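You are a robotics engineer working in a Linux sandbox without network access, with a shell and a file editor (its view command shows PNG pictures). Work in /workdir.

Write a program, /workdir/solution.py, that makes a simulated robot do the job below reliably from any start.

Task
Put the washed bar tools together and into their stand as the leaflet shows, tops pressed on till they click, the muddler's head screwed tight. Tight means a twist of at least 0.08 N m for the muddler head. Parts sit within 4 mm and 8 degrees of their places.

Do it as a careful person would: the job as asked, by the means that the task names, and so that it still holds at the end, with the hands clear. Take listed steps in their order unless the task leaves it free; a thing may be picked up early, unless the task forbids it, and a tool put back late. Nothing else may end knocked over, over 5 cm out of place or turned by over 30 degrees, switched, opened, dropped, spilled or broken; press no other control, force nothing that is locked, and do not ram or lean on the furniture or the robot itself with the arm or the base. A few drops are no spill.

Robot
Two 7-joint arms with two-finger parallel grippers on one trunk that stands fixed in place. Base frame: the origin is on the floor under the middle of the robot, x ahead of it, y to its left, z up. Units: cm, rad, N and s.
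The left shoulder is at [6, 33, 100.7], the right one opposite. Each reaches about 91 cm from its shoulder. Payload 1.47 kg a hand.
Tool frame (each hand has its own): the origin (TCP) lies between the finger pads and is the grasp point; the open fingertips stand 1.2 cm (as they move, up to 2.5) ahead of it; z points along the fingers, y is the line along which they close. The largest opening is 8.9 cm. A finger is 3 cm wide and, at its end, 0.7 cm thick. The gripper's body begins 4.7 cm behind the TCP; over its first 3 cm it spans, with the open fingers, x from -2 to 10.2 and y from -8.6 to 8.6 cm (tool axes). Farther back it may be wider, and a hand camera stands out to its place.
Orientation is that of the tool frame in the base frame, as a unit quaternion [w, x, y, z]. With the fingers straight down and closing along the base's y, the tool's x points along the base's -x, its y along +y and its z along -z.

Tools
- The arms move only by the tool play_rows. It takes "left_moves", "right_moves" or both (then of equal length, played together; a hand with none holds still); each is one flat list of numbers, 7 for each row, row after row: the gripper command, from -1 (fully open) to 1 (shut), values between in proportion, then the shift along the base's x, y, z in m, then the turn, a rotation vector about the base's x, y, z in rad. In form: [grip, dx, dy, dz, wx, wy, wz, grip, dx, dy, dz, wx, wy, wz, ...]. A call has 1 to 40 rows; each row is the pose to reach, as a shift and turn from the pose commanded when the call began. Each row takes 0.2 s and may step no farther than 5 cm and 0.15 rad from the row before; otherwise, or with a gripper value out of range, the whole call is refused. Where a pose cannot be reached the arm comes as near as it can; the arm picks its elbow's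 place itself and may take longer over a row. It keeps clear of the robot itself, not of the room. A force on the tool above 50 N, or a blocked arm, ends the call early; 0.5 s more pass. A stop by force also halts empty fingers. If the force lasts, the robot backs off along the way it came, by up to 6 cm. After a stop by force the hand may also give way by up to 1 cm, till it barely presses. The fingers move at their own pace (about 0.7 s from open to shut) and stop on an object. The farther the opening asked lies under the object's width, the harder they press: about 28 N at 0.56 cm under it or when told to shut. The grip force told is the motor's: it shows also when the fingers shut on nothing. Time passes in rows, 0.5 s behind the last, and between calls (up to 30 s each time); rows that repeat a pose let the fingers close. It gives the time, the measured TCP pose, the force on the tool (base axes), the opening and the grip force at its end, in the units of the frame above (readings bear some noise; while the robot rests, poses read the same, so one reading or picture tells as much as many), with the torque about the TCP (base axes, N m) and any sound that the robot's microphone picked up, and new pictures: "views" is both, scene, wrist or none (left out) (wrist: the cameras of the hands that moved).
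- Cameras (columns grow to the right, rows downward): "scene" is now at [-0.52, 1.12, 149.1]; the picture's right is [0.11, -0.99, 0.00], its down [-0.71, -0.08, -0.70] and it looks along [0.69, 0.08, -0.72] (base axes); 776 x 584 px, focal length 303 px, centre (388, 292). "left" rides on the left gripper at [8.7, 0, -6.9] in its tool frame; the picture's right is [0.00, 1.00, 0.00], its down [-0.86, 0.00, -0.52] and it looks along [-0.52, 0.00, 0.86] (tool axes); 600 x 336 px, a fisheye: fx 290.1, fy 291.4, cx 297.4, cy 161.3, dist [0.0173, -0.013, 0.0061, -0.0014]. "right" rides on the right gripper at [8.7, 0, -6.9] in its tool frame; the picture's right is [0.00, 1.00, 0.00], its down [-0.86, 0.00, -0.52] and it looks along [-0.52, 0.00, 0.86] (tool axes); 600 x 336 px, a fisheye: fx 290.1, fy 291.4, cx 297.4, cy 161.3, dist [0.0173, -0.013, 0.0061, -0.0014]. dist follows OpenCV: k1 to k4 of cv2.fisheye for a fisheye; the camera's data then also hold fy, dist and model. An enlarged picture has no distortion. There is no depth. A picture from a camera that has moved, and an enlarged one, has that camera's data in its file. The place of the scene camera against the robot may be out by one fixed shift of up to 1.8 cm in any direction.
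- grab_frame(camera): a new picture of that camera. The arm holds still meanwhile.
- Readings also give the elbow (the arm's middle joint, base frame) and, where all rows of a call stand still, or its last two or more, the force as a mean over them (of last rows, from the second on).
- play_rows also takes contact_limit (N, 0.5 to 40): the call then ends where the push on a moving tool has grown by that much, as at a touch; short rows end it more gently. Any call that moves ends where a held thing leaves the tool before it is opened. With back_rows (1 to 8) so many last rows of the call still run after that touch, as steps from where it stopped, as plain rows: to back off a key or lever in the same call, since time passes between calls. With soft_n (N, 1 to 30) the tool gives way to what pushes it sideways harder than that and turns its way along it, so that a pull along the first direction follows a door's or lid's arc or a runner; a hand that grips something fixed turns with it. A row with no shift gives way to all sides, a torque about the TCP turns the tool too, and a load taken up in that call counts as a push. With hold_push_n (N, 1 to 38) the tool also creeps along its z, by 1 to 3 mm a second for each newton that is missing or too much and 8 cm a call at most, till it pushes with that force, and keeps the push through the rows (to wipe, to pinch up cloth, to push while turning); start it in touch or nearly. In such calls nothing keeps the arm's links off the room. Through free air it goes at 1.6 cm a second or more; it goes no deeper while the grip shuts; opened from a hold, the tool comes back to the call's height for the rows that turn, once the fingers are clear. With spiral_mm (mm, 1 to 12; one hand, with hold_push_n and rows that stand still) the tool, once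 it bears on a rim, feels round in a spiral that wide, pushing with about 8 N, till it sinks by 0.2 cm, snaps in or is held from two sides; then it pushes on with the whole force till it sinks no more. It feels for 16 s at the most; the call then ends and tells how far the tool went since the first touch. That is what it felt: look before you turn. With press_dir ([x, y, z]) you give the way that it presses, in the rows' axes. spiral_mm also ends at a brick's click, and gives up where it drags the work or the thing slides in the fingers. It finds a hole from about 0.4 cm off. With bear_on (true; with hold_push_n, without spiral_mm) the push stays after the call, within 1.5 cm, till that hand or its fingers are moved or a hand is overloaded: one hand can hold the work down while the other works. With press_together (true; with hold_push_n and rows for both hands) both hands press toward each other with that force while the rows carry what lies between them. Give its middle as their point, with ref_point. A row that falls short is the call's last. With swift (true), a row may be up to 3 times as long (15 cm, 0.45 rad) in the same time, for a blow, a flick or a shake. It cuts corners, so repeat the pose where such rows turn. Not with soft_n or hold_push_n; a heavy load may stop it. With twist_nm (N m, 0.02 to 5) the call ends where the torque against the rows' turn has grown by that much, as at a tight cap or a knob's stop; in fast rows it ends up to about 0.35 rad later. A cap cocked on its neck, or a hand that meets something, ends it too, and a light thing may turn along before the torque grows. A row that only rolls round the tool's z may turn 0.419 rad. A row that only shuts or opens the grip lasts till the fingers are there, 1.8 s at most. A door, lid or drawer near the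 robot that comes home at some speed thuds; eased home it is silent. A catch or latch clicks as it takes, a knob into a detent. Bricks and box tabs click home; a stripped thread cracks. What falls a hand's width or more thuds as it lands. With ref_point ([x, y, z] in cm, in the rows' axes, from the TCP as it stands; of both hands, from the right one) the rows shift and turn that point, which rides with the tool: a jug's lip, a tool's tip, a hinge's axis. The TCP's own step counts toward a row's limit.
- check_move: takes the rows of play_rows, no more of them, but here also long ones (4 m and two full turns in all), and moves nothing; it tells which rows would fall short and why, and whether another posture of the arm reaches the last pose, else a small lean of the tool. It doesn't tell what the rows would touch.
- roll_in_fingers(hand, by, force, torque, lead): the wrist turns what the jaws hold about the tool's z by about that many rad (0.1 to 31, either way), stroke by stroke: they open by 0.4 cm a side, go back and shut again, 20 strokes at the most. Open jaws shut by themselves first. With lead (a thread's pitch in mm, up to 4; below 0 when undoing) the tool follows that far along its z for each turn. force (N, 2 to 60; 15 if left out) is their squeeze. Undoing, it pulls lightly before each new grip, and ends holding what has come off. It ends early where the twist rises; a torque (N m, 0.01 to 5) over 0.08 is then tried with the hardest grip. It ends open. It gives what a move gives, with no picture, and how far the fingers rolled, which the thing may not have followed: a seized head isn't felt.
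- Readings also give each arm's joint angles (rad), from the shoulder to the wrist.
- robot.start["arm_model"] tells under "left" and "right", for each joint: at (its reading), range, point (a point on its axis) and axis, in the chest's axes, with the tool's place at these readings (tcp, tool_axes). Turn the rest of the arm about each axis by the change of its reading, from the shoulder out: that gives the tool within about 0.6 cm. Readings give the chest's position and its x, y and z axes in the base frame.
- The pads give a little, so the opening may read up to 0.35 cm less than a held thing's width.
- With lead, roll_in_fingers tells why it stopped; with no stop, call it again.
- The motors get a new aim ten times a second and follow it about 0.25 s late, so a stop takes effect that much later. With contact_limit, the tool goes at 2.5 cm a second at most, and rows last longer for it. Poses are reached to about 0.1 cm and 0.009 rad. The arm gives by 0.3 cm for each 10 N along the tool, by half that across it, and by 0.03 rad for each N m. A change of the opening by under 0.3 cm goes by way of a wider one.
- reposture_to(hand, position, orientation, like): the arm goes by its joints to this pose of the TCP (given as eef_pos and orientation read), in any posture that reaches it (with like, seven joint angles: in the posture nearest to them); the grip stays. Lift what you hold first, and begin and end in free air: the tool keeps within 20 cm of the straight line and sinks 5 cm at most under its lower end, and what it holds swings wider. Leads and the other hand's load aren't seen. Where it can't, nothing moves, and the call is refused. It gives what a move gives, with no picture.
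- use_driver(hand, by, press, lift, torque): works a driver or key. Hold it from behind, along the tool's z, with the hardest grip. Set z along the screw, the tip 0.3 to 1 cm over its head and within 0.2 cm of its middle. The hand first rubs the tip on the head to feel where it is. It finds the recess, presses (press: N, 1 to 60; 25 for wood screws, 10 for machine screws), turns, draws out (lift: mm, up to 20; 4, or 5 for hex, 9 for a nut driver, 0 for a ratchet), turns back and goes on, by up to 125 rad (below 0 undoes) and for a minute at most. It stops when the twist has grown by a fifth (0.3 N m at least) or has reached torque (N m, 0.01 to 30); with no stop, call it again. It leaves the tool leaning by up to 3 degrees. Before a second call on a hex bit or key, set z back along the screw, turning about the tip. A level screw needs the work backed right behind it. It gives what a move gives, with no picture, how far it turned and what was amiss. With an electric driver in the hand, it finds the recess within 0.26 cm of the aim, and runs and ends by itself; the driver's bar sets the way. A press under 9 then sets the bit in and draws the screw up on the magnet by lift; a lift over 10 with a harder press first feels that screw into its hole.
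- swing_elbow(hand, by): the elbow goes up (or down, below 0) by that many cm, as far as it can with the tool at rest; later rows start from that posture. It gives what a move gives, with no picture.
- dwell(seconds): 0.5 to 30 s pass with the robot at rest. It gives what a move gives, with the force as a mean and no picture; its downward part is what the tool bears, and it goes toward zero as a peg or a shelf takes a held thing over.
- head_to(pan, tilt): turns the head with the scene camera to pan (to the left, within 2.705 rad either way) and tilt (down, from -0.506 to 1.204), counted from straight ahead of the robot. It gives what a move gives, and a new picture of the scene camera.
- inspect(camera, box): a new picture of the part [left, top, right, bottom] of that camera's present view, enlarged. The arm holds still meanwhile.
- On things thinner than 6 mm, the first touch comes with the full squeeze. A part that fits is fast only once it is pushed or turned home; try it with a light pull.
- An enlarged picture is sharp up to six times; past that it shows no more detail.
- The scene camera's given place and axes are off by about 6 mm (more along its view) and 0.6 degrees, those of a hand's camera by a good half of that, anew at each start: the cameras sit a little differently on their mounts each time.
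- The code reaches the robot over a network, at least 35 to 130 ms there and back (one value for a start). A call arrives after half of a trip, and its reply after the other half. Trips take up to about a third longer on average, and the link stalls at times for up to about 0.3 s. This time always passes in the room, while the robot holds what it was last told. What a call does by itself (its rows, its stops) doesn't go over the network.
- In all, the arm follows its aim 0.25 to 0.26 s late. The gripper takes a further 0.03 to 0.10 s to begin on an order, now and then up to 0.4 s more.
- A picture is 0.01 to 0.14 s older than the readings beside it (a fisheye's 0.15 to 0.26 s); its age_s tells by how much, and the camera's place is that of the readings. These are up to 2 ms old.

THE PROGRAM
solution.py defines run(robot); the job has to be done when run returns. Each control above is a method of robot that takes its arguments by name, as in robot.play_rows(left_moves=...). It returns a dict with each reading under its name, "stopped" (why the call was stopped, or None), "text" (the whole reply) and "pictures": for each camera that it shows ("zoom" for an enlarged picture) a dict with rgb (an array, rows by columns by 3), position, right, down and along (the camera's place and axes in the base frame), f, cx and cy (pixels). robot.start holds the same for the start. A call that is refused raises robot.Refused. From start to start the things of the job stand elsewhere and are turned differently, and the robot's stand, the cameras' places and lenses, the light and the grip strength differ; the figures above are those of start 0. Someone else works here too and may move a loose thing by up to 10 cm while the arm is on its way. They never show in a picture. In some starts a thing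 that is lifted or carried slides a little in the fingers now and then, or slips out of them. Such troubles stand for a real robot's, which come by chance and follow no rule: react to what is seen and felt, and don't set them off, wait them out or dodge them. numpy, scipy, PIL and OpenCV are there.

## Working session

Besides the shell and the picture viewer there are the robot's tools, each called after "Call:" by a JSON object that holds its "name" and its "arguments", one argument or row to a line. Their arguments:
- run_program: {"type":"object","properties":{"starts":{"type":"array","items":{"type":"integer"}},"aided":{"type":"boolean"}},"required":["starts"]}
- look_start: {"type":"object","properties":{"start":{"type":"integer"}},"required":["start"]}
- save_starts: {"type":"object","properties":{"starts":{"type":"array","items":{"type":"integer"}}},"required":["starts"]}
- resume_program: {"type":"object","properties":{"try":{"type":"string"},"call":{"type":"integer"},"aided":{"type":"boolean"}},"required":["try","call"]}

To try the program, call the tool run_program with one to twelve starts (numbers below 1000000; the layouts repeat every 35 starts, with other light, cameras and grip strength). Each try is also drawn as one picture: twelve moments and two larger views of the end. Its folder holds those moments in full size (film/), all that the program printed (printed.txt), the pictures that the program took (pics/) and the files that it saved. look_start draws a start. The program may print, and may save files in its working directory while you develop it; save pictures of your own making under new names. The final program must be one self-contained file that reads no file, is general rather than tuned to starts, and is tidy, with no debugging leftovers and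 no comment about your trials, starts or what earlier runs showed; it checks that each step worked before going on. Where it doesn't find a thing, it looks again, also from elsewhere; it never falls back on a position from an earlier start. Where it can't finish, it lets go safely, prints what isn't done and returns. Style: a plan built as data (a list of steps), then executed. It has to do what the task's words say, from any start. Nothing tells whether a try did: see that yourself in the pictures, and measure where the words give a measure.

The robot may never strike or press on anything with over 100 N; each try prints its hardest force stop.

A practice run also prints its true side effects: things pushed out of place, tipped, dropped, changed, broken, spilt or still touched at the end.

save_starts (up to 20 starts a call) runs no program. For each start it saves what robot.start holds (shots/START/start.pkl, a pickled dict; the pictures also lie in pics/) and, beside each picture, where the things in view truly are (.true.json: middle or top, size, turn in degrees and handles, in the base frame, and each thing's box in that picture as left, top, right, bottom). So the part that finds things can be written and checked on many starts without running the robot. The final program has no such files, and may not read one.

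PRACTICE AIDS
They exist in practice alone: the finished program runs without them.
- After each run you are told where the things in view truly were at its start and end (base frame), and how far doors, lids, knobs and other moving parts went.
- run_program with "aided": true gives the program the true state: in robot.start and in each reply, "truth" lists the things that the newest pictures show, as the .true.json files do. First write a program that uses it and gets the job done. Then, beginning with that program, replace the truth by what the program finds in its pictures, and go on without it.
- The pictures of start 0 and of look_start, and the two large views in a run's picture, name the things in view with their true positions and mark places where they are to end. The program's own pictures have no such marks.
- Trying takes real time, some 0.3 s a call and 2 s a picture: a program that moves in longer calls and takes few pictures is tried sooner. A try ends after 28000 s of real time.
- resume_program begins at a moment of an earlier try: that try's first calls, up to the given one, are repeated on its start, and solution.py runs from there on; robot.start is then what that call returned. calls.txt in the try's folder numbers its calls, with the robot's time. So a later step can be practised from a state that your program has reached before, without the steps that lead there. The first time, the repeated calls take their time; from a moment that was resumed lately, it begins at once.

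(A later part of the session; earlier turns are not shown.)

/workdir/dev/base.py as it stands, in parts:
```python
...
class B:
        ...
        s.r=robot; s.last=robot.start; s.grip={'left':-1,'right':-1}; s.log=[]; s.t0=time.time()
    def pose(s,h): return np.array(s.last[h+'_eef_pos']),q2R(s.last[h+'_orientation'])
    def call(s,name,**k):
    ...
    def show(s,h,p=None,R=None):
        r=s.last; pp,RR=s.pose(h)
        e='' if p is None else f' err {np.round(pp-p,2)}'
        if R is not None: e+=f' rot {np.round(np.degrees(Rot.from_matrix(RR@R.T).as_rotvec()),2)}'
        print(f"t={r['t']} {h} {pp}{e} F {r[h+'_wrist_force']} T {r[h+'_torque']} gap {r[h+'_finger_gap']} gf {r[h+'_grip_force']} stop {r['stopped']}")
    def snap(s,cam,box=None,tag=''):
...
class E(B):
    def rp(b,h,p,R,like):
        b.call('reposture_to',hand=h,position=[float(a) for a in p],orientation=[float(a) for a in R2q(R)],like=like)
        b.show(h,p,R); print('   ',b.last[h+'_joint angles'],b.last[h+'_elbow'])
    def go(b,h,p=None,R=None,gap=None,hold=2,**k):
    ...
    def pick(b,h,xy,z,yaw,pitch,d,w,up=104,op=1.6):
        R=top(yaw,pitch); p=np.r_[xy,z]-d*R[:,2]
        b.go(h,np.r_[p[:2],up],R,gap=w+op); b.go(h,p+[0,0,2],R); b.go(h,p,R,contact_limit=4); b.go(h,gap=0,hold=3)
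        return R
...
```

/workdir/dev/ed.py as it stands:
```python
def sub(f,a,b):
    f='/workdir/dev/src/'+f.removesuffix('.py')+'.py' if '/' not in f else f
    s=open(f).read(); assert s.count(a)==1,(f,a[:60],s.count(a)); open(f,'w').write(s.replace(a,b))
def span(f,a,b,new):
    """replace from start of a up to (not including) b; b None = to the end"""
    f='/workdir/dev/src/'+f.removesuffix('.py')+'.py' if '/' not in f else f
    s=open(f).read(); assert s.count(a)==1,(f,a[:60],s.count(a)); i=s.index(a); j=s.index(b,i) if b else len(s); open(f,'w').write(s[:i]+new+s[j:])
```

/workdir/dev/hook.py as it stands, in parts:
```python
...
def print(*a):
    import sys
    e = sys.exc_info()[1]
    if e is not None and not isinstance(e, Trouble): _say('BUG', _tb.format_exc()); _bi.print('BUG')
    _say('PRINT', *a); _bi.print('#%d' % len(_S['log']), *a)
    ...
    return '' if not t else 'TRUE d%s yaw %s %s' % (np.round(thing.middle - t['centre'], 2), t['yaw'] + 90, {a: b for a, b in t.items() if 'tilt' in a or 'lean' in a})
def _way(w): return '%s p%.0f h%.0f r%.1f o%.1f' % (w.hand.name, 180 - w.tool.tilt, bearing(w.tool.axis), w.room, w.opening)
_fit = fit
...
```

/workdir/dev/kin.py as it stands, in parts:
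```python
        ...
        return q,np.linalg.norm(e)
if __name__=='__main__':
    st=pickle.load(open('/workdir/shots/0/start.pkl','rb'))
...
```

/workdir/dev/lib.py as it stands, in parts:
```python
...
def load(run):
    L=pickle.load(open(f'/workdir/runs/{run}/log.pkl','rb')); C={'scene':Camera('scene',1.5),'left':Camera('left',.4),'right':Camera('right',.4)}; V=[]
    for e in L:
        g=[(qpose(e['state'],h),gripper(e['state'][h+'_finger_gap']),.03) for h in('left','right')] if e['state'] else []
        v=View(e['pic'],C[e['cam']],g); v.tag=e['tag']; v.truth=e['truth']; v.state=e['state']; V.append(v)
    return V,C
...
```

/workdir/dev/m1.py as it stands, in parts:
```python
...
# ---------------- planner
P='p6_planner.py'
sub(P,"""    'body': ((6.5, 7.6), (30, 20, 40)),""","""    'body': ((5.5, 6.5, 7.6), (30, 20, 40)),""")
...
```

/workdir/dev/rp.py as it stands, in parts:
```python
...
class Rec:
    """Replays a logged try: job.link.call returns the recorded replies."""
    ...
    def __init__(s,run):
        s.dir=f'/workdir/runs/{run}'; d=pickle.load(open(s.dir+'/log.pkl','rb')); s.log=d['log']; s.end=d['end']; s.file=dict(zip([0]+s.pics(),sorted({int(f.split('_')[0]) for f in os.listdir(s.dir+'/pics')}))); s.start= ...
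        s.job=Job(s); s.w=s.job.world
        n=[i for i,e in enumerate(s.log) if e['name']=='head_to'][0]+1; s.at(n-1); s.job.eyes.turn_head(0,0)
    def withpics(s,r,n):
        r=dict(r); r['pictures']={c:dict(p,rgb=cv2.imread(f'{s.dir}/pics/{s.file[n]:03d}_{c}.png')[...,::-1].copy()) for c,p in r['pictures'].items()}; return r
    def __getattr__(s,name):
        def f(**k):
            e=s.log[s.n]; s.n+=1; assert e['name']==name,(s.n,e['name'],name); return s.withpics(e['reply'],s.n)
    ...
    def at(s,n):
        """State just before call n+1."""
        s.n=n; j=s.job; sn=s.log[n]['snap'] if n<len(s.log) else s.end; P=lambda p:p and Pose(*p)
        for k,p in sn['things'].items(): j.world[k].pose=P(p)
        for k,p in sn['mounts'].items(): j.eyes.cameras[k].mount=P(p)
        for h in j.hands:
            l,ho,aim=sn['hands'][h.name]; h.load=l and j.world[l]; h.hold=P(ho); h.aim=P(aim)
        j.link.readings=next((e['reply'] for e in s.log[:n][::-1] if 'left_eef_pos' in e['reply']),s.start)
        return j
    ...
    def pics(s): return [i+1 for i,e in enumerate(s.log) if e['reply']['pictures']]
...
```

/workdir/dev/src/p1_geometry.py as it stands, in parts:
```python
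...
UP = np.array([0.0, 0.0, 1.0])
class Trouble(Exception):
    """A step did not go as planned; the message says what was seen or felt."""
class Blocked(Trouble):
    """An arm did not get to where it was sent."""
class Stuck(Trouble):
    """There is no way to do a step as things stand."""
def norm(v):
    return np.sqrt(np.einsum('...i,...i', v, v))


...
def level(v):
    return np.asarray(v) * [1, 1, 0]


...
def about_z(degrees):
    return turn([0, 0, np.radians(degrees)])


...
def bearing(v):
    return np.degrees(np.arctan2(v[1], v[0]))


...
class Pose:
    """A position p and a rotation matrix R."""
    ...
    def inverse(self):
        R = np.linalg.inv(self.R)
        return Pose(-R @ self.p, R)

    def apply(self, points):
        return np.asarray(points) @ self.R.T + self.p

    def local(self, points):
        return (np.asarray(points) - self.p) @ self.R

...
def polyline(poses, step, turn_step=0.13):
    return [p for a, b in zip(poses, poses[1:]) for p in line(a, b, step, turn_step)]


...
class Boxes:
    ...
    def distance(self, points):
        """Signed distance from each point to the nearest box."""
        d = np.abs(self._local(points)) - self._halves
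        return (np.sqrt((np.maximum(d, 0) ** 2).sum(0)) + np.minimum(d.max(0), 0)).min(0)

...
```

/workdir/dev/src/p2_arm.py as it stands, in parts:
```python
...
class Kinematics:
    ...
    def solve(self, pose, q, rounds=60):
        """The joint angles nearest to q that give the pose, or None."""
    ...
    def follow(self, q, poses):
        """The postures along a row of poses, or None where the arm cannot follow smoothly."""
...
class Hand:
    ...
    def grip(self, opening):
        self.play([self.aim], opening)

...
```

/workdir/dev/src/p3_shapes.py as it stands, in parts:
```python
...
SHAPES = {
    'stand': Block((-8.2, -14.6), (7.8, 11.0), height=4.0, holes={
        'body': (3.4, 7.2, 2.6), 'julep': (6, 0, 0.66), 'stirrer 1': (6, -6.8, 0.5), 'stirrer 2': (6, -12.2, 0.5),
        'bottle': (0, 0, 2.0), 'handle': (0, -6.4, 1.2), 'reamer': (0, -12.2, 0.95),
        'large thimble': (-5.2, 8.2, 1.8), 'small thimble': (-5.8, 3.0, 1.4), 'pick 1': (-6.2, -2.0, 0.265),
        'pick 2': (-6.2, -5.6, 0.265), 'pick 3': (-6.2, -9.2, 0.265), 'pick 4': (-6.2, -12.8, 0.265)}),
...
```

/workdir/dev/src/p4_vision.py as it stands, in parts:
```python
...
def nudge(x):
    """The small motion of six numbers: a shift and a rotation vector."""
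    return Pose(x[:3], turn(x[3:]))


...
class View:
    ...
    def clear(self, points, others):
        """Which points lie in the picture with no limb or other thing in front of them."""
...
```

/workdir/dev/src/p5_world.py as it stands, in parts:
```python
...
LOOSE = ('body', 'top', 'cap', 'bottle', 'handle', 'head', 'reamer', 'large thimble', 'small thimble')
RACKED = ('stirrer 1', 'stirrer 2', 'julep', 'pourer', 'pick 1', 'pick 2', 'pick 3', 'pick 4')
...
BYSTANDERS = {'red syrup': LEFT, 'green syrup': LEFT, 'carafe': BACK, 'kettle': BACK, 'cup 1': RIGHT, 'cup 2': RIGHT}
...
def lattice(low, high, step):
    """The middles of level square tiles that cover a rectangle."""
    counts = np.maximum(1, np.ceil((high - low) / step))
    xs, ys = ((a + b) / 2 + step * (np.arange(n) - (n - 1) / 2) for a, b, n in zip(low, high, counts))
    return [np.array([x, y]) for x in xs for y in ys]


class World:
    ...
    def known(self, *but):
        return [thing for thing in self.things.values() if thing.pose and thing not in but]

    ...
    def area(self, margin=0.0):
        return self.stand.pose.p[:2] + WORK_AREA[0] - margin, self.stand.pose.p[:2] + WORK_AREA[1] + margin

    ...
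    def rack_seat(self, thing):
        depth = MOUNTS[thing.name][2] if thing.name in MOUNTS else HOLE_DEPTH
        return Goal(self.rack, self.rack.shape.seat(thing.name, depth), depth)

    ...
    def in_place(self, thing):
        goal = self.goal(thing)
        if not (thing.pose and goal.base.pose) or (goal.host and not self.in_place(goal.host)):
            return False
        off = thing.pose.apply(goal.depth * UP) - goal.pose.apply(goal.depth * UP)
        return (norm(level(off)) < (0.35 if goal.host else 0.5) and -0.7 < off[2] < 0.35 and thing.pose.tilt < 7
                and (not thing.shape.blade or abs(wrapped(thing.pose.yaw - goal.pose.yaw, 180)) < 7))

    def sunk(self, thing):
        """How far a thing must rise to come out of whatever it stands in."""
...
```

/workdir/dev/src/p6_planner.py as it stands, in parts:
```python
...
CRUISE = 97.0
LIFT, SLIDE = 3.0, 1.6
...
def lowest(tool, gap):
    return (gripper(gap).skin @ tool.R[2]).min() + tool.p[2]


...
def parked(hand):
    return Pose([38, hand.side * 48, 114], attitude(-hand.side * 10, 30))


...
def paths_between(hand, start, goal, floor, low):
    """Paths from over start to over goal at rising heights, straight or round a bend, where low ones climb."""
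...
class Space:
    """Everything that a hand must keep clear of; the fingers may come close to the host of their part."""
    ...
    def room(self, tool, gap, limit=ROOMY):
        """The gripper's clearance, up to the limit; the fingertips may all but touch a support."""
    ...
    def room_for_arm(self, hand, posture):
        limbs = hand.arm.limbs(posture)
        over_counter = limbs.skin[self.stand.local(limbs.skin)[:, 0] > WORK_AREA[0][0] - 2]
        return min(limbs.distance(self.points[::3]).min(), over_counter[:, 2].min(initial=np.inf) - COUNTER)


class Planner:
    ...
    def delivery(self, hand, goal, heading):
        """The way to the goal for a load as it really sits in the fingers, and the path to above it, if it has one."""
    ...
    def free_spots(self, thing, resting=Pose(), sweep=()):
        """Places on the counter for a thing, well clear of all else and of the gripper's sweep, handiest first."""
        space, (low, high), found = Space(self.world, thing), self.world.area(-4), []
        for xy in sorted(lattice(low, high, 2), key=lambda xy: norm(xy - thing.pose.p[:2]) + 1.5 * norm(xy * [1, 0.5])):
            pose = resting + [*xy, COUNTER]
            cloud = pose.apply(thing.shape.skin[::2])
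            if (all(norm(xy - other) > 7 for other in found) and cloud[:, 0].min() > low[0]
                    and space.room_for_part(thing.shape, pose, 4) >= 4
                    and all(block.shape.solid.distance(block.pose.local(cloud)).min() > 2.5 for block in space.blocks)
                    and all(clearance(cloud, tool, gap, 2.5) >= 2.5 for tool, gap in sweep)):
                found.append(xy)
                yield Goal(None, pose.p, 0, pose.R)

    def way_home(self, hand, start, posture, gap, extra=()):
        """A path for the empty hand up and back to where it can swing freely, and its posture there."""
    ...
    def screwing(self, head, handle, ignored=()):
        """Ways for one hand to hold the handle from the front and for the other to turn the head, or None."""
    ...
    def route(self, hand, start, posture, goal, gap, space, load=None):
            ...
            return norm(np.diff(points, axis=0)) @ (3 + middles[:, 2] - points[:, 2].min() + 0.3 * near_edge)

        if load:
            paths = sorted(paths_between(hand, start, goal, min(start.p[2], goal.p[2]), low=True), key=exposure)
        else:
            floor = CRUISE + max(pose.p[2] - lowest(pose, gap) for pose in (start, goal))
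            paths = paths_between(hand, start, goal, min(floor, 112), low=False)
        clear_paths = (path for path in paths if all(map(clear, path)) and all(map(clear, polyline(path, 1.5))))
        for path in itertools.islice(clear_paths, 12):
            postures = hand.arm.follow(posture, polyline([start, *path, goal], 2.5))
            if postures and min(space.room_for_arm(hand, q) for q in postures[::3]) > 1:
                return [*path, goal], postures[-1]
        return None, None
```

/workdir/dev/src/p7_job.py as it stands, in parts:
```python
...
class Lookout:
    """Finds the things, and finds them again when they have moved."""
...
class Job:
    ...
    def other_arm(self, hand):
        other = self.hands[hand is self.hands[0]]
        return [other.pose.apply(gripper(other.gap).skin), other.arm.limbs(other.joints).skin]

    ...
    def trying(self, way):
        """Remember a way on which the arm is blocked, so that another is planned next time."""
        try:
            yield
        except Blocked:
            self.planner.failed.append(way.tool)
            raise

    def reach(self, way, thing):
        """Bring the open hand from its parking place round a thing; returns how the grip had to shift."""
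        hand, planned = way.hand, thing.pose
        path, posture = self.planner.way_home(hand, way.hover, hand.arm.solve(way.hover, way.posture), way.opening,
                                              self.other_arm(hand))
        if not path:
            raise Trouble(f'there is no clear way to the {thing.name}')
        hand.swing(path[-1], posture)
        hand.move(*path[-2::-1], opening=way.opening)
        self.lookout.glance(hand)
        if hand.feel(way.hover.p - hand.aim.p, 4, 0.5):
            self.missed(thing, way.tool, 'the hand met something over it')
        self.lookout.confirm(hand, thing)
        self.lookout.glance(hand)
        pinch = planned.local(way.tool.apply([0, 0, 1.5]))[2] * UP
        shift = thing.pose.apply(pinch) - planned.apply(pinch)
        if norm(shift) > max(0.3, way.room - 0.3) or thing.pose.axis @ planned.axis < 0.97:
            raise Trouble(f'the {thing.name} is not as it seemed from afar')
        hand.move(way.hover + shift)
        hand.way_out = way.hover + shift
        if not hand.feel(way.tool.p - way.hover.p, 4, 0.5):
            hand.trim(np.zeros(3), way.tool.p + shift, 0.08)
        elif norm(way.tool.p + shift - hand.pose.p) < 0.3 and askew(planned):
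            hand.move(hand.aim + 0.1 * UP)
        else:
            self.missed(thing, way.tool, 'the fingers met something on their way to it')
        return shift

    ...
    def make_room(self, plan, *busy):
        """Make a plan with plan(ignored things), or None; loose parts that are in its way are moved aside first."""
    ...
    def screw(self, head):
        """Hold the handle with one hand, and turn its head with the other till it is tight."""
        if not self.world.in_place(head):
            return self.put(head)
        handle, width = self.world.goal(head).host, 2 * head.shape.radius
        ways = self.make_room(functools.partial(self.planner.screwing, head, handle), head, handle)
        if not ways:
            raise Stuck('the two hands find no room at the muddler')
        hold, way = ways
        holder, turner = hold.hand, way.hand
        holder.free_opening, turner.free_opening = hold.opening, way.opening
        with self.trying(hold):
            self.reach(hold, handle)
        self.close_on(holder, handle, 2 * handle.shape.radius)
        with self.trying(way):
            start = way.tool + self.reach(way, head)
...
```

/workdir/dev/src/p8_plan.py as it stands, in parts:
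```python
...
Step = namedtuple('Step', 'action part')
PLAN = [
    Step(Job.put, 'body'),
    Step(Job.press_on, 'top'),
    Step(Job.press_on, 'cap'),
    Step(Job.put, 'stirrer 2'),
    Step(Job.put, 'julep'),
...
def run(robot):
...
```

View /workdir/runs/020_start17/film.png

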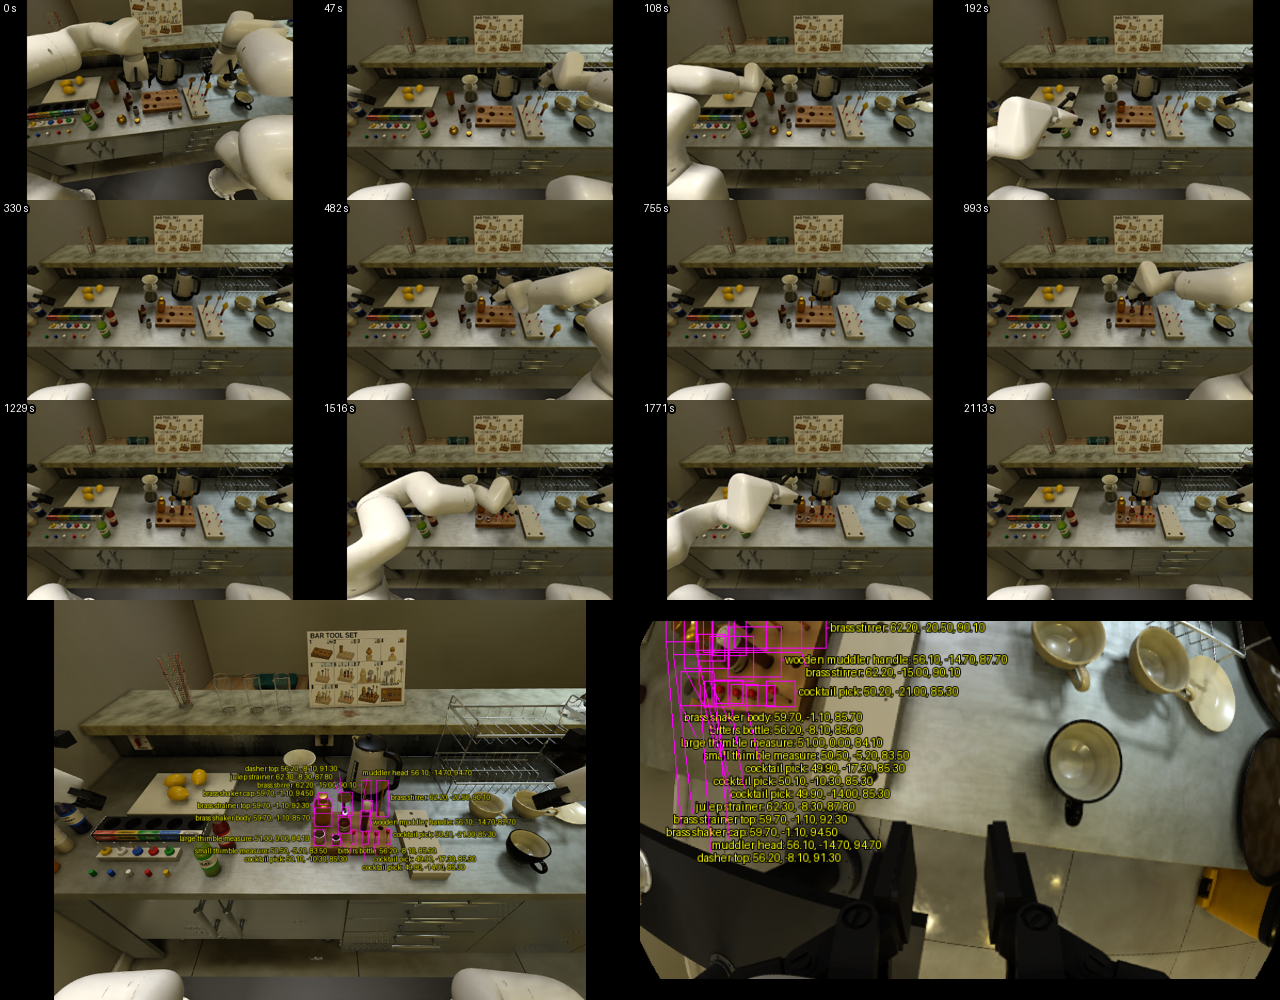

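```bash
cd /workdir/dev && for d in ../runs/01[3-9]_* ../runs/020_*; do echo -n "$(basename $d):$(ls $d/pics 2>/dev/null | wc -l):$(ls $d/log.pkl 2>/dev/null | wc -l) "; done; echo; python3 - <<'EOF'
import re
s=open('rp.py').read()
s=s.replace("s.file=dict(zip([0]+s.pics(),sorted({int(f.split('_')[0]) for f in os.listdir(s.dir+'/pics')})));","s.file=dict(zip([0]+s.pics(),sorted({int(f.split('_')[0]) for f in os.listdir(s.dir+'/pics')}))) if os.path.isdir(s.dir+'/pics') and len(os.listdir(s.dir+'/pics'))>50 else None;")
s=s.replace("r=dict(r); r['pictures']={c:dict(p,rgb=cv2.imread(f'{s.dir}/pics/{s.file[n]:03d}_{c}.png')[...,::-1].copy())","r=dict(r); r['pictures']={c:dict(p,rgb=cv2.imread(f'{s.dir}/pics/{s.file[n]:03d}_{c}.png')[...,::-1].copy() if s.file else np.full((584,776,3) if c=='scene' else (336,600,3),99,np.uint8))")
open('rp.py','w').write(s)
EOF
cat > a2.py <<'EOF'
from rp import *
r=Rec('020_start50'); j=r.at(445)
for t in j.world.known(): print(t.name,t.pose.p.round(1))
hold,way=j.planner.screwing(j.world['head'],j.world['handle'])
hand=hold.hand; print(hold.tool.p,hold.hover.p,hold.posture)
q=hand.arm.solve(hold.hover,hold.posture); print(q)
space=Space(j.world,extra=j.other_arm(hand))
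for end in (parked(hand), Pose([j.world.stand.pose.p[0] - 14, hand.side * 28, 118], hold.hover.R)):
    start,goal,gap=hold.hover,end,hold.opening
    floor = CRUISE + max(pose.p[2] - lowest(pose, gap) for pose in (start, goal))
    paths=list(paths_between(hand, start, goal, min(floor, 112), low=False)); clear=lambda t: space.room(t,gap,3)>2.5
    n=0
    for path in paths:
        c=all(map(clear,path)) and all(map(clear,polyline(path,1.5)))
        ps=hand.arm.follow(q,polyline([start,*path,goal],2.5))
        P=polyline([start,*path,goal],2.5); k=None
        if not ps:
            for k in range(1,len(P)+1):
                if not hand.arm.follow(q,P[:k]): break
            pq=hand.arm.follow(q,P[:k-1]); k=(k,len(P),P[k-1].p.round(0),pq and pq[-1].round(2))
        if n%5==0: print([p.p.round(0) for p in path],c,ps and min(space.room_for_arm(hand,x) for x in ps[::3]),k)
        n+=1
print(hand.arm.low,hand.arm.high)
EOF
OMP_NUM_THREADS=1 python3 a2.py; head -60 ../runs/020_start17/trace.txt | cut -c1-200 | grep -v play_rows | head -30; grep -n "reamer" ../runs/020_start17/trace.txt | head -12 | cut -c1-200
```

```text
013_start0:0:1 013_start1:0:1 013_start13:0:1 013_start15:0:1 013_start2:0:1 013_start4:0:1 013_start5:0:1 013_start9:0:1 014_start10:0:1 014_start11:0:1 014_start12:0:1 014_start14:0:1 014_start16:0:1 014_start17:0:1 014_start3:0:1 014_start6:0:1 014_start7:0:1 014_start8:0:1 015_start10:0:1 015_start11:0:1 015_start12:0:1 015_start13:0:1 015_start14:0:1 015_start15:0:1 015_start16:0:1 015_start17:0:1 015_start18:0:1 015_start19:0:1 016_start0:0:1 016_start2:0:1 016_start3:0:1 016_start4:0:1 016_start5:0:1 016_start6:0:1 016_start7:0:1 016_start8:0:1 017_start10:0:1 017_start11:0:1 017_start12:0:1 017_start13:0:1 017_start14:0:1 017_start15:0:1 017_start16:0:1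 017_start17:0:1 017_start18:0:1 017_start9:0:1 018_start2:0:1 018_start36:0:1 018_start38:0:1 018_start4:0:1 018_start40:0:1 018_start45:0:1 018_start47:0:1 018_start52:0:1 018_start54:0:1 018_start8:0:1 019_start1:0:1 019_start10:0:1 019_start12:0:1 019_start17:0:1 019_start37:0:1 019_start39:0:1 019_start41:0:1 019_start42:0:1 019_start43:0:1 019_start47:0:1 020_start17:0:1 020_start39:0:1 020_start42:0:1 020_start44:0:1 020_start46:0:1 020_start48:0:1 020_start49:0:1 020_start50:0:1 020_start51:0:1 020_start53:0:1 
stand [56.2  6.8 84. ]
rack [ 61.4 -17.3  83.8]
body [59.6 14.  80.8]
top [59.5 13.9 89.7]
cap [59.6 13.9 93.4]
bottle [56.3  6.8 80.8]
handle [56.2  0.4 80.8]
head [56.1  0.5 93.7]
reamer [56.3 -5.5 80.8]
large thimble [42.3 -4.2 80. ]
small thimble [39.5 14.4 80. ]
stirrer 1 [62.1 -0.  80.8]
stirrer 2 [62.2 -5.3 80.8]
julep [62.2  6.9 80.8]
pourer [56.3  6.8 89.1]
pick 1 [ 45.  -12.2  80.6]
pick 2 [ 44.2 -19.1  80.6]
pick 3 [ 50.5 -12.7  80.6]
pick 4 [ 49.6 -19.6  80.6]
red syrup [51.1 45.2 80. ]
green syrup [42.6 47.6 80. ]
carafe [76.1 22.  80. ]
kettle [81.6 -3.6 80. ]
cup 1 [ 48.2 -49.2  80. ]
cup 2 [ 66.3 -44.7  80. ]
[54.974  0.806 87.791] [51.414  1.827 88.32 ] [-0.052  0.469  0.771  2.395 -2.701  1.19   2.678]
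[-0.064  0.368  0.824  2.514 -2.642  1.217  2.725]
[array([ 51.,   2., 102.]), array([ 38.,  48., 114.])] True None (10, 27, array([ 49.,  11., 104.]), array([-0.13, -0.42,  0.67,  2.48, -2.62,  0.28,  2.95]))
[array([ 51.,   2., 103.]), array([ 31.,  25., 108.]), array([ 38.,  48., 114.])] True None (10, 30, array([ 45.,   9., 104.]), array([-0.08, -0.51,  0.69,  2.54, -2.53,  0.3 ,  2.96]))
[array([ 51.,   2., 105.]), array([ 38.,  25., 109.]), array([ 38.,  48., 114.])] True None (11, 29, array([ 46.,  10., 106.]), array([-0.08, -0.5 ,  0.62,  2.48, -2.58,  0.21,  2.95]))
[array([ 51.,   2., 107.]), array([ 38.,  48., 114.])] True None (25, 29, array([ 40.,  41., 113.]), array([ 0.13, -0.47, -0.39,  2.05, -2.97, -0.91,  2.61]))
[array([ 51.,   2., 108.]), array([ 31.,  25., 111.]), array([ 38.,  48., 114.])] True None (27, 32, array([ 35.,  39., 113.]), array([ 0.06, -0.72, -0.32,  2.23, -2.97, -0.94,  2.66]))
[array([ 51.,   2., 110.]), array([ 38.,  25., 112.]), array([ 38.,  48., 114.])] True 7.309726215716141 None
[array([ 51.,   2., 112.]), array([ 38.,  48., 114.])] True 7.278403723173848 None
[array([ 51.,   2., 113.]), array([ 31.,  25., 113.]), array([ 38.,  48., 114.])] True 7.364574642627236 None
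[array([ 51.,   2., 115.]), array([ 38.,  25., 115.]), array([ 38.,  48., 115.])] True 7.331023589234223 None
[array([ 51.,   2., 117.]), array([ 38.,  48., 117.])] True 7.303112747524859 None
[array([ 51.,   2., 118.]), array([ 31.,  25., 118.]), array([ 38.,  48., 118.])] True 7.374993253055911 None
[array([ 51.,   2., 120.]), array([ 38.,  25., 120.]), array([ 38.,  48., 120.])] True 7.345782939780563 None
[array([ 51.,   2., 122.]), array([ 38.,  48., 122.])] True 7.320783471245067 None
[array([ 51.,   2., 102.]), array([ 42.,  28., 118.])] True None (9, 20, array([ 49.,   8., 105.]), array([-0.14, -0.37,  0.77,  2.51, -2.58,  0.5 ,  2.94]))
[array([ 51.,   2., 103.]), array([ 33.,  15., 110.]), array([ 42.,  28., 118.])] True None (11, 25, array([ 42.,   8., 106.]), array([-0.01, -0.65,  0.7 ,  2.63, -2.49,  0.35,  2.96]))
[array([ 51.,   2., 105.]), array([ 40.,  15., 111.]), array([ 42.,  28., 118.])] True None (11, 22, array([ 46.,   8., 108.]), array([-0.06, -0.55,  0.68,  2.54, -2.55,  0.36,  2.95]))
[array([ 51.,   2., 107.]), array([ 42.,  28., 118.])] True None (11, 21, array([ 49.,   8., 109.]), array([-0.11, -0.45,  0.68,  2.44, -2.57,  0.36,  2.91]))
[array([ 51.,   2., 108.]), array([ 33.,  15., 113.]), array([ 42.,  28., 118.])] True 7.348958019932262 None
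[array([ 51.,   2., 110.]), array([ 40.,  15., 114.]), array([ 42.,  28., 118.])] True None (22, 24, array([ 42.,  26., 117.]), array([ 0.31, -0.98, -0.1 ,  2.6 , -2.97, -0.09,  2.88]))
[array([ 51.,   2., 112.]), array([ 42.,  28., 118.])] True None (15, 23, array([ 48.,  13., 114.]), array([ 0.02, -0.59,  0.44,  2.43, -2.69,  0.17,  2.94]))
[array([ 51.,   2., 113.]), array([ 33.,  15., 115.]), array([ 42.,  28., 118.])] True 7.364574642627236 None
[array([ 51.,   2., 115.]), array([ 40.,  15., 116.]), array([ 42.,  28., 118.])] True 7.331023589234223 None
[array([ 51.,   2., 117.]), array([ 42.,  28., 118.])] True None (23, 25, array([ 43.,  26., 118.]), array([ 0.34, -0.88, -0.14,  2.52, -2.97, -0.07,  2.86]))
[array([ 51.,   2., 118.]), array([ 33.,  15., 118.]), array([ 42.,  28., 118.])] True 7.374993253055911 None
[array([ 51.,   2., 120.]), array([ 40.,  15., 120.]), array([ 42.,  28., 120.])] True 7.345782939780563 None
[array([ 51.,   2., 122.]), array([ 42.,  28., 122.])] True 7.320783471245067 None
[-3.054 -2.025 -3.054 -0.052 -3.054 -1.658 -3.054] [3.054 2.059 3.054 3.159 3.054 3.107 3.054]
#51 t65 identify [] (168s)
#51 t65 survey 
      stand [56.18 -8.23 84.00] tilt 0.0 yaw -0
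      rack [63.16 -32.53 83.80] tilt 0.0 yaw -0
      body [70.61 21.60 80.00] tilt 0.0 yaw 0
      top [44.99 16.00 80.00] tilt 0.0 yaw 0
      cap [42.91 6.58 80.00] tilt 0.0 yaw 0
      bottle [58.58 11.34 80.00] tilt 0.0 yaw 0
      handle [52.59 12.14 80.00] tilt 0.0 yaw 0
      head [43.23 -20.38 80.00] tilt 0.0 yaw 0
      reamer [58.58 -43.08 80.00] tilt 0.0 yaw 0
      large thimble [48.86 6.83 80.00] tilt 0.0 yaw 0
      small thimble [42.71 -14.12 80.00] tilt 0.0 yaw 0
      stirrer 1 [57.11 -29.04 80.60] tilt 0.2 yaw -0
      stirrer 2 [57.10 -36.02 80.60] tilt 0.0 yaw 2
      julep [63.15 -32.54 80.60] tilt 0.2 yaw 0
      pourer [41.14 -28.99 82.50] tilt 0.0 yaw -0
      pick 1 [46.35 -28.90 80.60] tilt 2.1 yaw -0
      pick 2 [46.25 -36.00 80.60] tilt 1.3 yaw -0
      pick 3 [51.78 -28.98 80.60] tilt 2.0 yaw -0
      pick 4 [51.71 -35.92 80.60] tilt 2.1 yaw -0
      red syrup [51.04 29.96 80.00] tilt 0.0 yaw 0
      green syrup [42.57 32.47 80.00] tilt 0.0 yaw 0
      carafe [75.95 6.91 80.00] tilt 0.0 yaw 0
      kettle [81.55 -18.72 80.00] tilt 0.0 yaw 0
      cup 1 [48.17 -64.24 80.00] tilt 0.0 yaw 0
      cup 2 [66.25 -60.00 80.00] tilt 0.0 yaw 0 (311s)
#51 t65 ===== put body
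#51 t65 transfer body left p30 h-10 r1.6 o7.5 -> left p30 h-32 r1.6 o7.5 (1s)
#58 t106 confirm body [70.56 21.73 80.00] tilt 0.0 yaw 0 score 0.97 TRUE d[0.06 0.03 0.  ] yaw -8.0 {'tilt': 0} stand [56.18 -8.23] (3s)
11:      reamer [58.58 -43.08 80.00] tilt 0.0 yaw 0
72:#213 t385 transfer reamer right p30 h-11 r1.6 o5.0 -> right p30 h-16 r1.6 o5.0 (0s)
73:#221 t401 confirm reamer [58.55 -43.10 80.00] tilt 0.0 yaw 0 score 0.51 TRUE d[-0.15 -0.1   0.  ] yaw 99.0 {'tilt': 0} stand [56.18 -8.23] (5s)
74:#226 t408 close_on reamer gap 3.36 of 3.24 F[-0.2  0.7  0.5] (2s)
75:#232 t420 in hand reamer [41.28 -43.27 82.82] tilt 0.9 yaw -5 moved [ 0.01 -0.05  0.3 ] score 0.56 n20 TRUE d[-0.04 -0.02  0.32] yaw 94.0 {'tilt': 0}
77:#240 t429 lower reamer True short 0.32 off [ 0.08 -0.07] (2s)
78:#245 t432 confirm reamer [41.23 -43.25 80.00] tilt 0.0 yaw -5 score 0.49 TRUE d[-0.17 -0.05  0.  ] yaw 94.0 {'tilt': 0} stand [56.18 -8.23] (5s)
94:#314 t557 ===== put reamer
95:#314 t557 transfer reamer right p30 h-16 r1.6 o5.0 -> right p30 h14 r1.6 o5.0 (1s)
96:#322 t567 confirm reamer [41.28 -43.30 80.00] tilt 0.0 yaw -5 score 0.54 TRUE d[-0.12 -0.1   0.  ] yaw 94.0 {'tilt': 0} stand [56.18 -8.23] (5s)
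97:#327 t575 close_on reamer gap 3.38 of 3.24 F[-0.2 -0.3  0. ] (2s)
99:#328 t577 PRINT the reamer left the fingers
```

```bash
cd /workdir/dev && cat > _e.py <<'EOF'
from ed import *
sub('p6_planner', "        for path in itertools.islice(clear_paths, 12):", "        for path in itertools.islice(clear_paths, 12 if load else None):")
sub('p6_planner', '''        """Places on the counter for a thing, well clear of all else and of the gripper's sweep, handiest first."""
        space, (low, high), found = Space(self.world, thing), self.world.area(-4), []
        for xy in sorted(lattice(low, high, 2), key=lambda xy: norm(xy - thing.pose.p[:2]) + 1.5 * norm(xy * [1, 0.5])):
''', '''        """Places on the counter for a thing, well clear of all else and of the gripper's sweep, best first."""
        space, (low, high), found = Space(self.world, thing), self.world.area(-4), []

        def drawback(xy):
            """How far a place is from the thing and from the robot, and how near the counter's edge."""
            near_edge = max(0, low[0] + max(thing.shape.length, 9) + 1 - xy[0])
            return norm(xy - thing.pose.p[:2]) + 1.5 * norm(xy * [1, 0.5]) + 4 * near_edge

        for xy in sorted(lattice(low, high, 2), key=drawback):
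''')
sub('p7_job', '''        if not path:
            raise Trouble(f'there is no clear way to the {thing.name}')
''', '''        if not path:
            raise Blocked(f'there is no clear way to the {thing.name}')
''')
EOF
python3 _e.py; grep -l "PLAN" *.py; for f in $(grep -l "PLAN" *.py); do echo "== $f"; head -c 2500 $f; done
```

```text
inject.py
m2.py
var.py
== inject.py


# ---- development: let chosen parts fall on purpose, then recover through the normal program ----
import os, random
def _variant():
    for i in range(999):
        try: os.makedirs(f'/tmp/var/{i}'); return i
        except FileExistsError: pass
_carry = Hand.carry
def _carry2(hand, *path):
    name = hand.load.name; rnd = _S['rnd']
    if not _S['drops'].get(name): return _carry(hand, *path)
    _S['drops'][name] -= 1
    rows = polyline([hand.aim, *path], 1.0); k = rnd.randrange(len(rows))
    tip = rnd.choice(_S['tips'])
    if tip:
        k = rnd.randrange(max(1, len(rows) // 2))
    hand.play(rows[:k + 1])
    if tip:
        axis = about_z(rnd.uniform(-70, 70)) @ hand.aim.R[:, 1]
        hand.move(hand.aim + 1.5 * UP, (hand.aim + 1.5 * UP).turned(turn(-axis * np.radians(tip)), hand.aim.p + 1.5 * UP))
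    _say('DROP', name, k, 'tip', tip, _f(hand.pose @ hand.hold))
    op = min(hand.gap + 1.0, FULL_GAP); flat = [1 - 2 * op / FULL_GAP, 0, 0, 0, 0, 0, 0] * 4 + [1, 0, 0, 0, 0, 0, 0] * 4
    stopped = hand.link.call('play_rows', **{f'{hand.name}_moves': flat})['stopped']
    hand._mind_load(stopped)
    return _carry(hand, *path)
Hand.carry = _carry2
_run3 = run
def run(robot):
    v = _variant(); _S['rnd'] = random.Random(v + SEED)
    parts, drops, _S['tips'] = CASES[v % len(CASES)]
    _S['drops'] = dict(drops); PLAN[:] = [s for s in PLAN if s.part in parts]
    _say('CASE', v, parts, drops); _run3(robot)
== m2.py
from ed import *
A='p2_arm.py'
sub(A,"self.away, self.way_out, self.free_opening, self.origin = False, None, FULL_GAP, None","self.way_out, self.free_opening, self.origin = None, FULL_GAP, None")
span(A,"    def take(self, thing, pose):","    def _mind_load",'''    def pinch(self, pose):
        """The point of a part's axis that is nearest to the middle of the pads."""
        return pose.apply(pose.local(self.pose.apply([0, 0, 1.5]))[2] * UP)

    def take(self, thing):
        """Note that the fingers hold the thing, and have brought its axis midway between them."""
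        tool, pose = self.pose, thing.pose
        closing, pinch = tool.R[:, 1], self.pinch(pose)
        pose = pose.turned(turn(np.cross(closing, pose.axis) * (closing @ pose.axis)), pinch)
        thing.pose = pose + closing * (closing @ (tool.p - pinch))
        self.load, self.hold, self.load_width = thing, tool.inverse() @ thing.pose, self.gap

''')
sub(A,"                thing.lose()\n","                thing.lose(astray=True)\n")
span(A,"    def move(self, *poses","    def grip(self",'''    def _arrive(self, pose, stopped=None):
        miss = norm(self.pose.p - pose.p)
        if miss > 0.6:
            self.aim = self.pose
        if stopped or miss > 2.0:
            raise Trouble(f'the {self.name} hand stopped: {stopped or "it fell short"}')

    def _touch(self, rows, force):
        stopped = self.play(rows, contact_limit=force)
        if stopped and 'as much as was asked' not in stopped:
            raise Trouble(f'the {self.name} hand stopped: {stopped}')
        return bool(stopped)

    def move(self, *poses, opening=None):
        """Go through free air by straight lines, and check that the tool got there."""
        rows = []
        for a, b in zip([self.aim, *poses], poses):
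            rows += rows[-1:] + line(a, b, 2.5 if self.load else 4.0)
        self._arrive(poses[-1], self.play(rows, opening))

    def carry(self, *poses):
        """Take the load gently along straight lines; False if it touched something, and has backed off."""
        rows = [self.aim, *polyline([self.aim, *poses], 2.0)]
        if self._touch(rows[1:], 4):
            self.move(rows[max(0, np.argmin([norm(row.p - self.pose.p) for row in rows]) - 1)])
            return False
        self._arrive(poses[-1])
        return True

    def rise(self, z):
        """Go up to a height, or as near to it as the arm gets."""
        if self.aim.p[2] < z:
            self.play(line(self.aim, self.aim.a== var.py


import os
def _variant():
    for i in range(99):
        try: os.makedirs(f'/tmp/var/{i}'); return i
        except FileExistsError: pass
_GROUPS = [('body','top','cap'), ('stirrer 2','julep','stirrer 1'), ('reamer','handle','head'), ('bottle','pourer'), ('large thimble','pick 1','pick 2')]
_run3 = run
def run(robot):
    g = _GROUPS[_variant() % len(_GROUPS)]; PLAN[:] = [s for s in PLAN if s.part in g]; print(g); _run3(robot)
```

```bash
cd /workdir/dev && cat > a3.py <<'EOF'
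# collect surveyed layouts
import glob,re,pickle,numpy as np
L={}
for f in sorted(glob.glob('/workdir/runs/0[12]*_start*/trace.txt')):
    s=open(f).read(); k=int(re.search(r'start(\d+)',f)[1])%35
    d={m[1]:(float(m[2]),float(m[3]),float(m[4]),float(m[5])) for m in re.finditer(r'\n      (\w[\w ]*?) \[(\S+) (\S+) (\S+)\] tilt \S+ yaw (\S+)',s)}
    if len(d)>=25: L[k]=d
pickle.dump(L,open('layouts.pkl','wb')); print(sorted(L))
from lib import *
for k,d in sorted(L.items()):
    s=np.array(d['stand'][:2]); g=[norm(np.array(d[a][:2])-d[b][:2])-SHAPES[a].radius-SHAPES[b].radius for a,b in itertools.combinations(LOOSE,2)]
    print(k,s,np.round(np.array(d['rack'][:2])-s,1),d['rack'][3],'gap %.1f'%min(g),' '.join('%d,%d'%tuple(np.array(d[n][:2])-s) for n in LOOSE))
EOF
python3 a3.py
```

```text
[0, 1, 2, 3, 4, 5, 6, 7, 8, 9, 10, 11, 12, 13, 14, 15, 17, 18, 19]
0 [71.23  6.85] [  4.8 -29.4] -8.0 gap 2.9 3,21 -4,21 -15,16 -14,26 -17,10 -12,-15 -17,-12 -15,-4 -14,2
1 [61.23  6.78] [  5.2 -24.5] -2.0 gap 4.3 7,27 -2,23 -14,6 -11,23 4,15 -7,31 -11,-34 -16,-5 6,-34
2 [66.13  6.73] [  6.3 -25.7] -3.0 gap 3.6 7,28 -15,32 -15,10 15,33 -6,16 -15,3 -4,-37 0,19 -5,22
3 [61.2  -3.21] [  7.  -24.3] 0.0 gap 3.5 0,27 -11,28 -11,-13 4,16 -6,16 -13,3 1,-36 -16,15 -11,-1
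4 [71.23 -3.12] [  4.7 -26.8] -1.0 gap 2.6 3,17 -10,21 -14,9 18,28 -12,14 -16,32 -4,-37 -12,-4 -5,30
5 [71.2   6.84] [  7.1 -24.3] 0.0 gap 3.2 2,19 -11,26 14,36 -16,10 -14,16 -14,0 -15,-36 -16,-5 -15,-15
6 [66.22  1.75] [  4.7 -24.2] 2.0 gap 2.9 13,29 -14,31 -17,5 -5,30 -16,10 -18,-2 -16,-9 -11,0 -8,-35
7 [71.27 -8.15] [  4.7 -25.8] -1.0 gap 4.2 3,34 -18,29 -16,12 4,15 -11,18 -16,-16 -15,-37 -6,23 -15,-2
8 [61.22  1.77] [  5.2 -26.7] -4.0 gap 3.4 3,23 -7,28 -15,29 2,15 -14,5 1,33 -16,-13 -7,19 -7,-37
9 [66.17  6.78] [  5.3 -22.2] 2.0 gap 4.8 0,30 -14,18 -16,31 0,21 -5,14 -13,7 5,-36 -12,-4 -6,-36
10 [71.16  6.84] [  7.  -24.3] 0.0 gap 2.5 2,25 -15,17 -11,-6 1,17 -8,15 -16,3 -14,-34 -7,-36 -15,-12
11 [66.22 11.77] [  7.  -24.3] 0.0 gap 3.5 5,29 -7,27 -14,19 -13,12 3,19 -13,-5 -8,-35 -12,2 -18,-12
12 [71.13  6.74] [  5.4 -27.7] -4.0 gap 3.3 2,22 -7,22 -15,15 3,32 -5,14 1,14 -16,-5 -11,2 -11,-11
13 [71.16 -3.23] [  7.  -25.1] 1.0 gap 3.2 -14,18 -14,31 5,19 -14,-5 0,19 -16,1 -14,-14 -13,9 -1,-35
14 [61.28  6.85] [  7.1 -24.3] -0.0 gap 3.2 11,32 -4,30 -14,-1 4,17 -9,16 -16,17 -8,-34 -12,-8 -18,-7
15 [56.21  6.83] [  5.2 -24.1] -6.0 gap 3.2 1,19 0,29 -15,19 10,31 -5,16 -8,29 2,-34 -13,-10 -16,7
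17 [56.18 -8.23] [  7.  -24.3] -0.0 gap 2.7 14,29 -11,24 -13,14 2,19 -3,20 -12,-12 2,-34 -7,15 -13,-5
18 [66.13 -8.26] [  5.7 -21.8] 3.0 gap 3.4 4,32 -13,25 1,20 -14,34 -4,21 -13,13 -12,-34 -14,-5 -17,0
19 [66.15  6.77] [  5.  -24.9] 1.0 gap 2.9 5,32 -4,29 -12,32 5,16 -5,20 -4,15 12,-31 -15,-8 -11,2
```

```bash
cd /workdir/dev && cat > dry.py <<'EOF'
# geometric dry runs of the whole plan on made-up layouts: dry.py FIRST LAST [v]
from rp import *
LAY=pickle.load(open('layouts.pkl','rb')); REC=Rec('020_start50'); V=len(sys.argv)>3
def W_(w): return '%s p%.0f h%.0f r%.1f' % (w.hand.name, 180 - w.tool.tilt, bearing(w.tool.axis), w.room)
def layout(seed):
    rng=np.random.default_rng(seed); ds=list(LAY.values()); d=ds[rng.integers(len(ds))]
    rel=lambda d,n: np.array(d[n][:2])-d['stand'][:2]
    s=np.array([56.2+5*(seed%4),-8.2+5*(seed//4%5)])+rng.normal(0,.05,2)
    j=Job(REC); j.link.readings=dict(REC.at(445).link.readings); w=j.world
    for h in j.hands: h.aim=parked(h)
    w.stand.pose=Pose([*s,84]); w.rack.pose=Pose([*(s+rel(d,'rack')+rng.normal(0,.5,2)),83.8],about_z(d['rack'][3]+rng.normal(0,1)))
    for n in BYSTANDERS: w[n].pose=Pose([*(s+rel(d,n)),80])
    for n in RACKED: w[n].pose=w.rack_seat(w[n]).pose
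    for n in LOOSE:
        for _ in range(999):
            m=n if rng.random()<.75 else LOOSE[rng.integers(9)]
            p=Pose([*(s+rel(ds[rng.integers(len(ds))],m)+rng.normal(0,1.2,2)),80]); sp=Space(w,w[n]); c=p.apply(w[n].shape.skin)
            if p.p[0]>s[0]-18.5 and min(norm(level(t.pose.p-p.p))-t.shape.radius-w[n].shape.radius for t in w.known(w.stand,w.rack))>2.5 and all(b.shape.solid.distance(b.pose.local(c*[1,1,0]+82*UP)).min()>2 for b in sp.blocks): break
        w[n].pose=p
    return j,rng
def sethand(j,h,pose,q,gap):
    x,y,z,w=Rotation.from_matrix(pose.R).as_quat(); h.aim=pose
    j.link.readings.update({h.name+'_eef_pos':pose.p,h.name+'_orientation':[w,x,y,z],h.name+'_joint angles':q,h.name+'_finger_gap':gap})
notes=[]
def reach(j,way,thing):
    h=way.hand; path,_=j.planner.way_home(h,way.hover,h.arm.solve(way.hover,way.posture),way.opening,j.other_arm(h))
    if not path: raise Blocked(f'there is no clear way to the {thing.name}')
    sethand(j,h,way.tool,way.posture,way.opening)
def convey(j,thing,tr,clicks=False):
    h=tr.pick.hand
    if V: print('  ',thing.name,thing.pose.p.round(1),W_(tr.pick),W_(tr.place),tr.goal.pose.p.round(1))
    with j.trying(tr.pick): reach(j,tr.pick,thing)
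    up=tr.pick.tool+(j.world.sunk(thing)+LIFT)*UP; sethand(j,h,up,h.arm.solve(up,tr.pick.posture),round(tr.grip.width+.05,2))
    h.load,h.hold=thing,tr.grip.tool.inverse()@nudge(j.rng.normal(0,1,6)*[.05,.05,.05,.01,.01,.01])
    with j.trying(tr.place): way,path=j.planner.delivery(h,tr.goal,bearing(tr.place.tool.axis))
    if not path: notes.append('swing '+thing.name)
    if not tr.goal.base: notes.append('aside %s %d,%d'%(thing.name,*(tr.goal.pose.p-j.world.stand.pose.p)[:2]))
    thing.pose=tr.goal.pose@nudge(j.rng.normal(0,1,6)*[.04,.04,0,*[.03 if thing.kind=='pick' else .008]*2,0])
    if clicks: j.fastened.add(thing)
def screw(j,head):
    if not j.world.in_place(head): return j.put(head)
    handle=j.world['handle']; ways=j.make_room(functools.partial(j.planner.screwing,head,handle),head,handle)
    if not ways: raise Stuck('the two hands find no room at the muddler')
    if V: print('   screw',[W_(w) for w in ways],ways[1].arc)
    for w,t in zip(ways,(handle,head)):
        with j.trying(w): reach(j,w,t)
    j.fastened.add(head)
def home(j,*a):
    j.link.readings=dict(REC.at(445).link.readings)
    for h in j.hands: h.aim=parked(h); h.load=None
Job.convey=convey; Job.tidy_up=Job.park=home; Lookout.keep_track=Lookout.last_look=lambda s:None; Job.begin=lambda s:None
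PLAN[:]=[Step(screw,s.part) if s.action is Job.screw else s for s in PLAN]
if __name__=='__main__':
    import lib,builtins
    for seed in range(int(sys.argv[1]),int(sys.argv[2])):
        t=time.time(); j,rng=layout(seed); j.rng=rng; notes.clear()
        lib.print=lambda *a: notes.append('!'+str(a[0])); J=lib.Job
        class Fake:
            put=J.put
            def __new__(c,r): return j
        lib.Job=Fake; run(None); lib.Job=J
        print(seed,j.world.stand.pose.p[:2].round(),'%.0fs'%(time.time()-t),'; '.join(notes),flush=True)
EOF
mkdir -p out; export OMP_NUM_THREADS=1; (timeout 560 python3 dry.py 0 40 > out/dry_a.txt 2>&1 &) ; timeout 560 python3 dry.py 40 80 > out/dry_b.txt 2>&1; cat out/dry_a.txt out/dry_b.txt | cut -c1-260
```

```text
0 [56. -8.] 7s !the hand finds no room to set the pick 3 down; !all done
1 [61. -8.] 11s !all done
2 [66. -8.] 9s !all done
3 [71. -8.] 10s aside large thimble -13,5; !all done
4 [56. -3.] 10s !the hand finds no room to set the pick 3 down; !the hand finds no room to set the pick 3 down; !the hand finds no room to set the pick 3 down; !all done
5 [61. -3.] 9s aside reamer -11,-37; !all done
6 [66. -3.] 8s !all done
7 [71. -3.] 9s aside reamer -9,-39; !all done
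8 [56.  2.] 6s !all done
9 [61.  2.] 8s !all done
10 [66.  2.] 8s aside large thimble -13,5; !all done
11 [71.  2.] 19s aside reamer 5,-39; !there is no clear way to the head; !there is no clear way to the head; !there is no clear way to the head; !there is no clear way to the head; !there is no clear way to the head; !there is no clear way to the head; !the tw
12 [56.  7.] 11s !all done
13 [61.  7.] 10s aside reamer -7,-39; !all done
14 [66.  7.] 11s aside reamer 3,-39; aside small thimble -7,-35; !all done
15 [71.  7.] 10s !all done
16 [56. 12.] 14s aside large thimble -7,-33; aside small thimble -13,5; !all done
17 [61. 12.] 9s aside large thimble -7,16; !all done
18 [66. 12.] 9s aside reamer 3,-39; !all done
19 [71. 12.] 14s aside large thimble -13,5; aside small thimble -7,-33; !all done
20 [56. -8.] 10s aside large thimble -7,16; !all done
21 [61. -8.] 10s aside large thimble -13,4; !all done
22 [66. -8.] 11s aside large thimble -13,5; !all done
23 [71. -8.] 9s !all done
24 [56. -3.] 13s aside handle 8,-39; !all done
25 [61. -3.] 10s !all done
26 [66. -3.] 9s !all done
27 [71. -3.] 9s !all done
28 [56.  2.] 8s !all done
29 [61.  2.] 10s !all done
30 [66.  2.] 9s !all done
31 [71.  2.] 8s !all done
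32 [56.  7.] 9s !all done
33 [61.  7.] 8s !all done
34 [66.  7.] 10s !all done
35 [71.  7.] 10s aside bottle -13,19; !all done
36 [56. 12.] 8s !all done
37 [61. 12.] 9s !all done
38 [66. 12.] 11s !all done
39 [71. 12.] 11s aside small thimble -13,3; !all done
40 [56. -8.] 9s !all done
41 [61. -8.] 13s aside large thimble -13,4; !all done
42 [66. -8.] 10s !all done
43 [71. -8.] 9s aside handle -3,19; aside large thimble -7,25; !all done
44 [56. -3.] 10s aside large thimble -7,17; !all done
45 [61. -3.] 11s aside large thimble -13,5; !all done
46 [66. -3.] 10s !all done
47 [71. -3.] 9s !all done
48 [56.  2.] 9s aside reamer -7,-39; !all done
49 [61.  2.] 11s aside handle 2,-19; !all done
50 [66.  2.] 10s aside large thimble -13,5; aside small thimble -7,-33; !all done
51 [71.  2.] 9s !all done
52 [56.  7.] 9s !all done
53 [61.  7.] 9s !all done
54 [66.  7.] 12s aside reamer 5,-39; !all done
55 [71.  7.] 10s !all done
56 [56. 12.] 9s aside large thimble -13,5; aside small thimble -7,-33; !all done
57 [61. 12.] 8s !all done
58 [66. 12.] 36s !no grip on the julep keeps clear of the other things; aside large thimble -13,5; !no grip on the julep keeps clear of the other things; !no grip on the julep keeps clear of the other things; !not done: put julep
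59 [71. 12.] 13s aside large thimble -13,5; aside small thimble -7,-35; !all done
60 [56. -8.] 9s !all done
61 [61. -8.] 10s !all done
62 [66. -8.] 12s !all done
63 [71. -8.] 12s aside large thimble -13,6; aside small thimble -7,14; !all done
64 [56. -3.] 12s !all done
65 [61. -3.] 8s !all done
66 [66. -3.] 9s !all done
67 [71. -3.] 8s !all done
68 [56.  2.] 17s !the hand finds no room to set the stirrer 2 down; !the hand finds no room to set the stirrer 2 down; !all done
69 [61.  2.] 10s aside large thimble -13,4; !all done
70 [66.  2.] 11s aside large thimble -13,6; aside small thimble -7,14; !all done
71 [71.  2.] 13s aside handle 9,-39; !all done
72 [56.  7.] 10s !all done
73 [61.  7.] 10s !all done
74 [66.  7.] 9s aside large thimble -13,-14; aside small thimble -13,5; !all done
75 [71.  7.] 10s !all done
76 [56. 12.] 10s !all done
77 [61. 12.] 8s !all done
78 [66. 12.] 11s aside reamer -1,-39; aside large thimble -13,3; !all done
79 [71. 12.] 9s !all done
```

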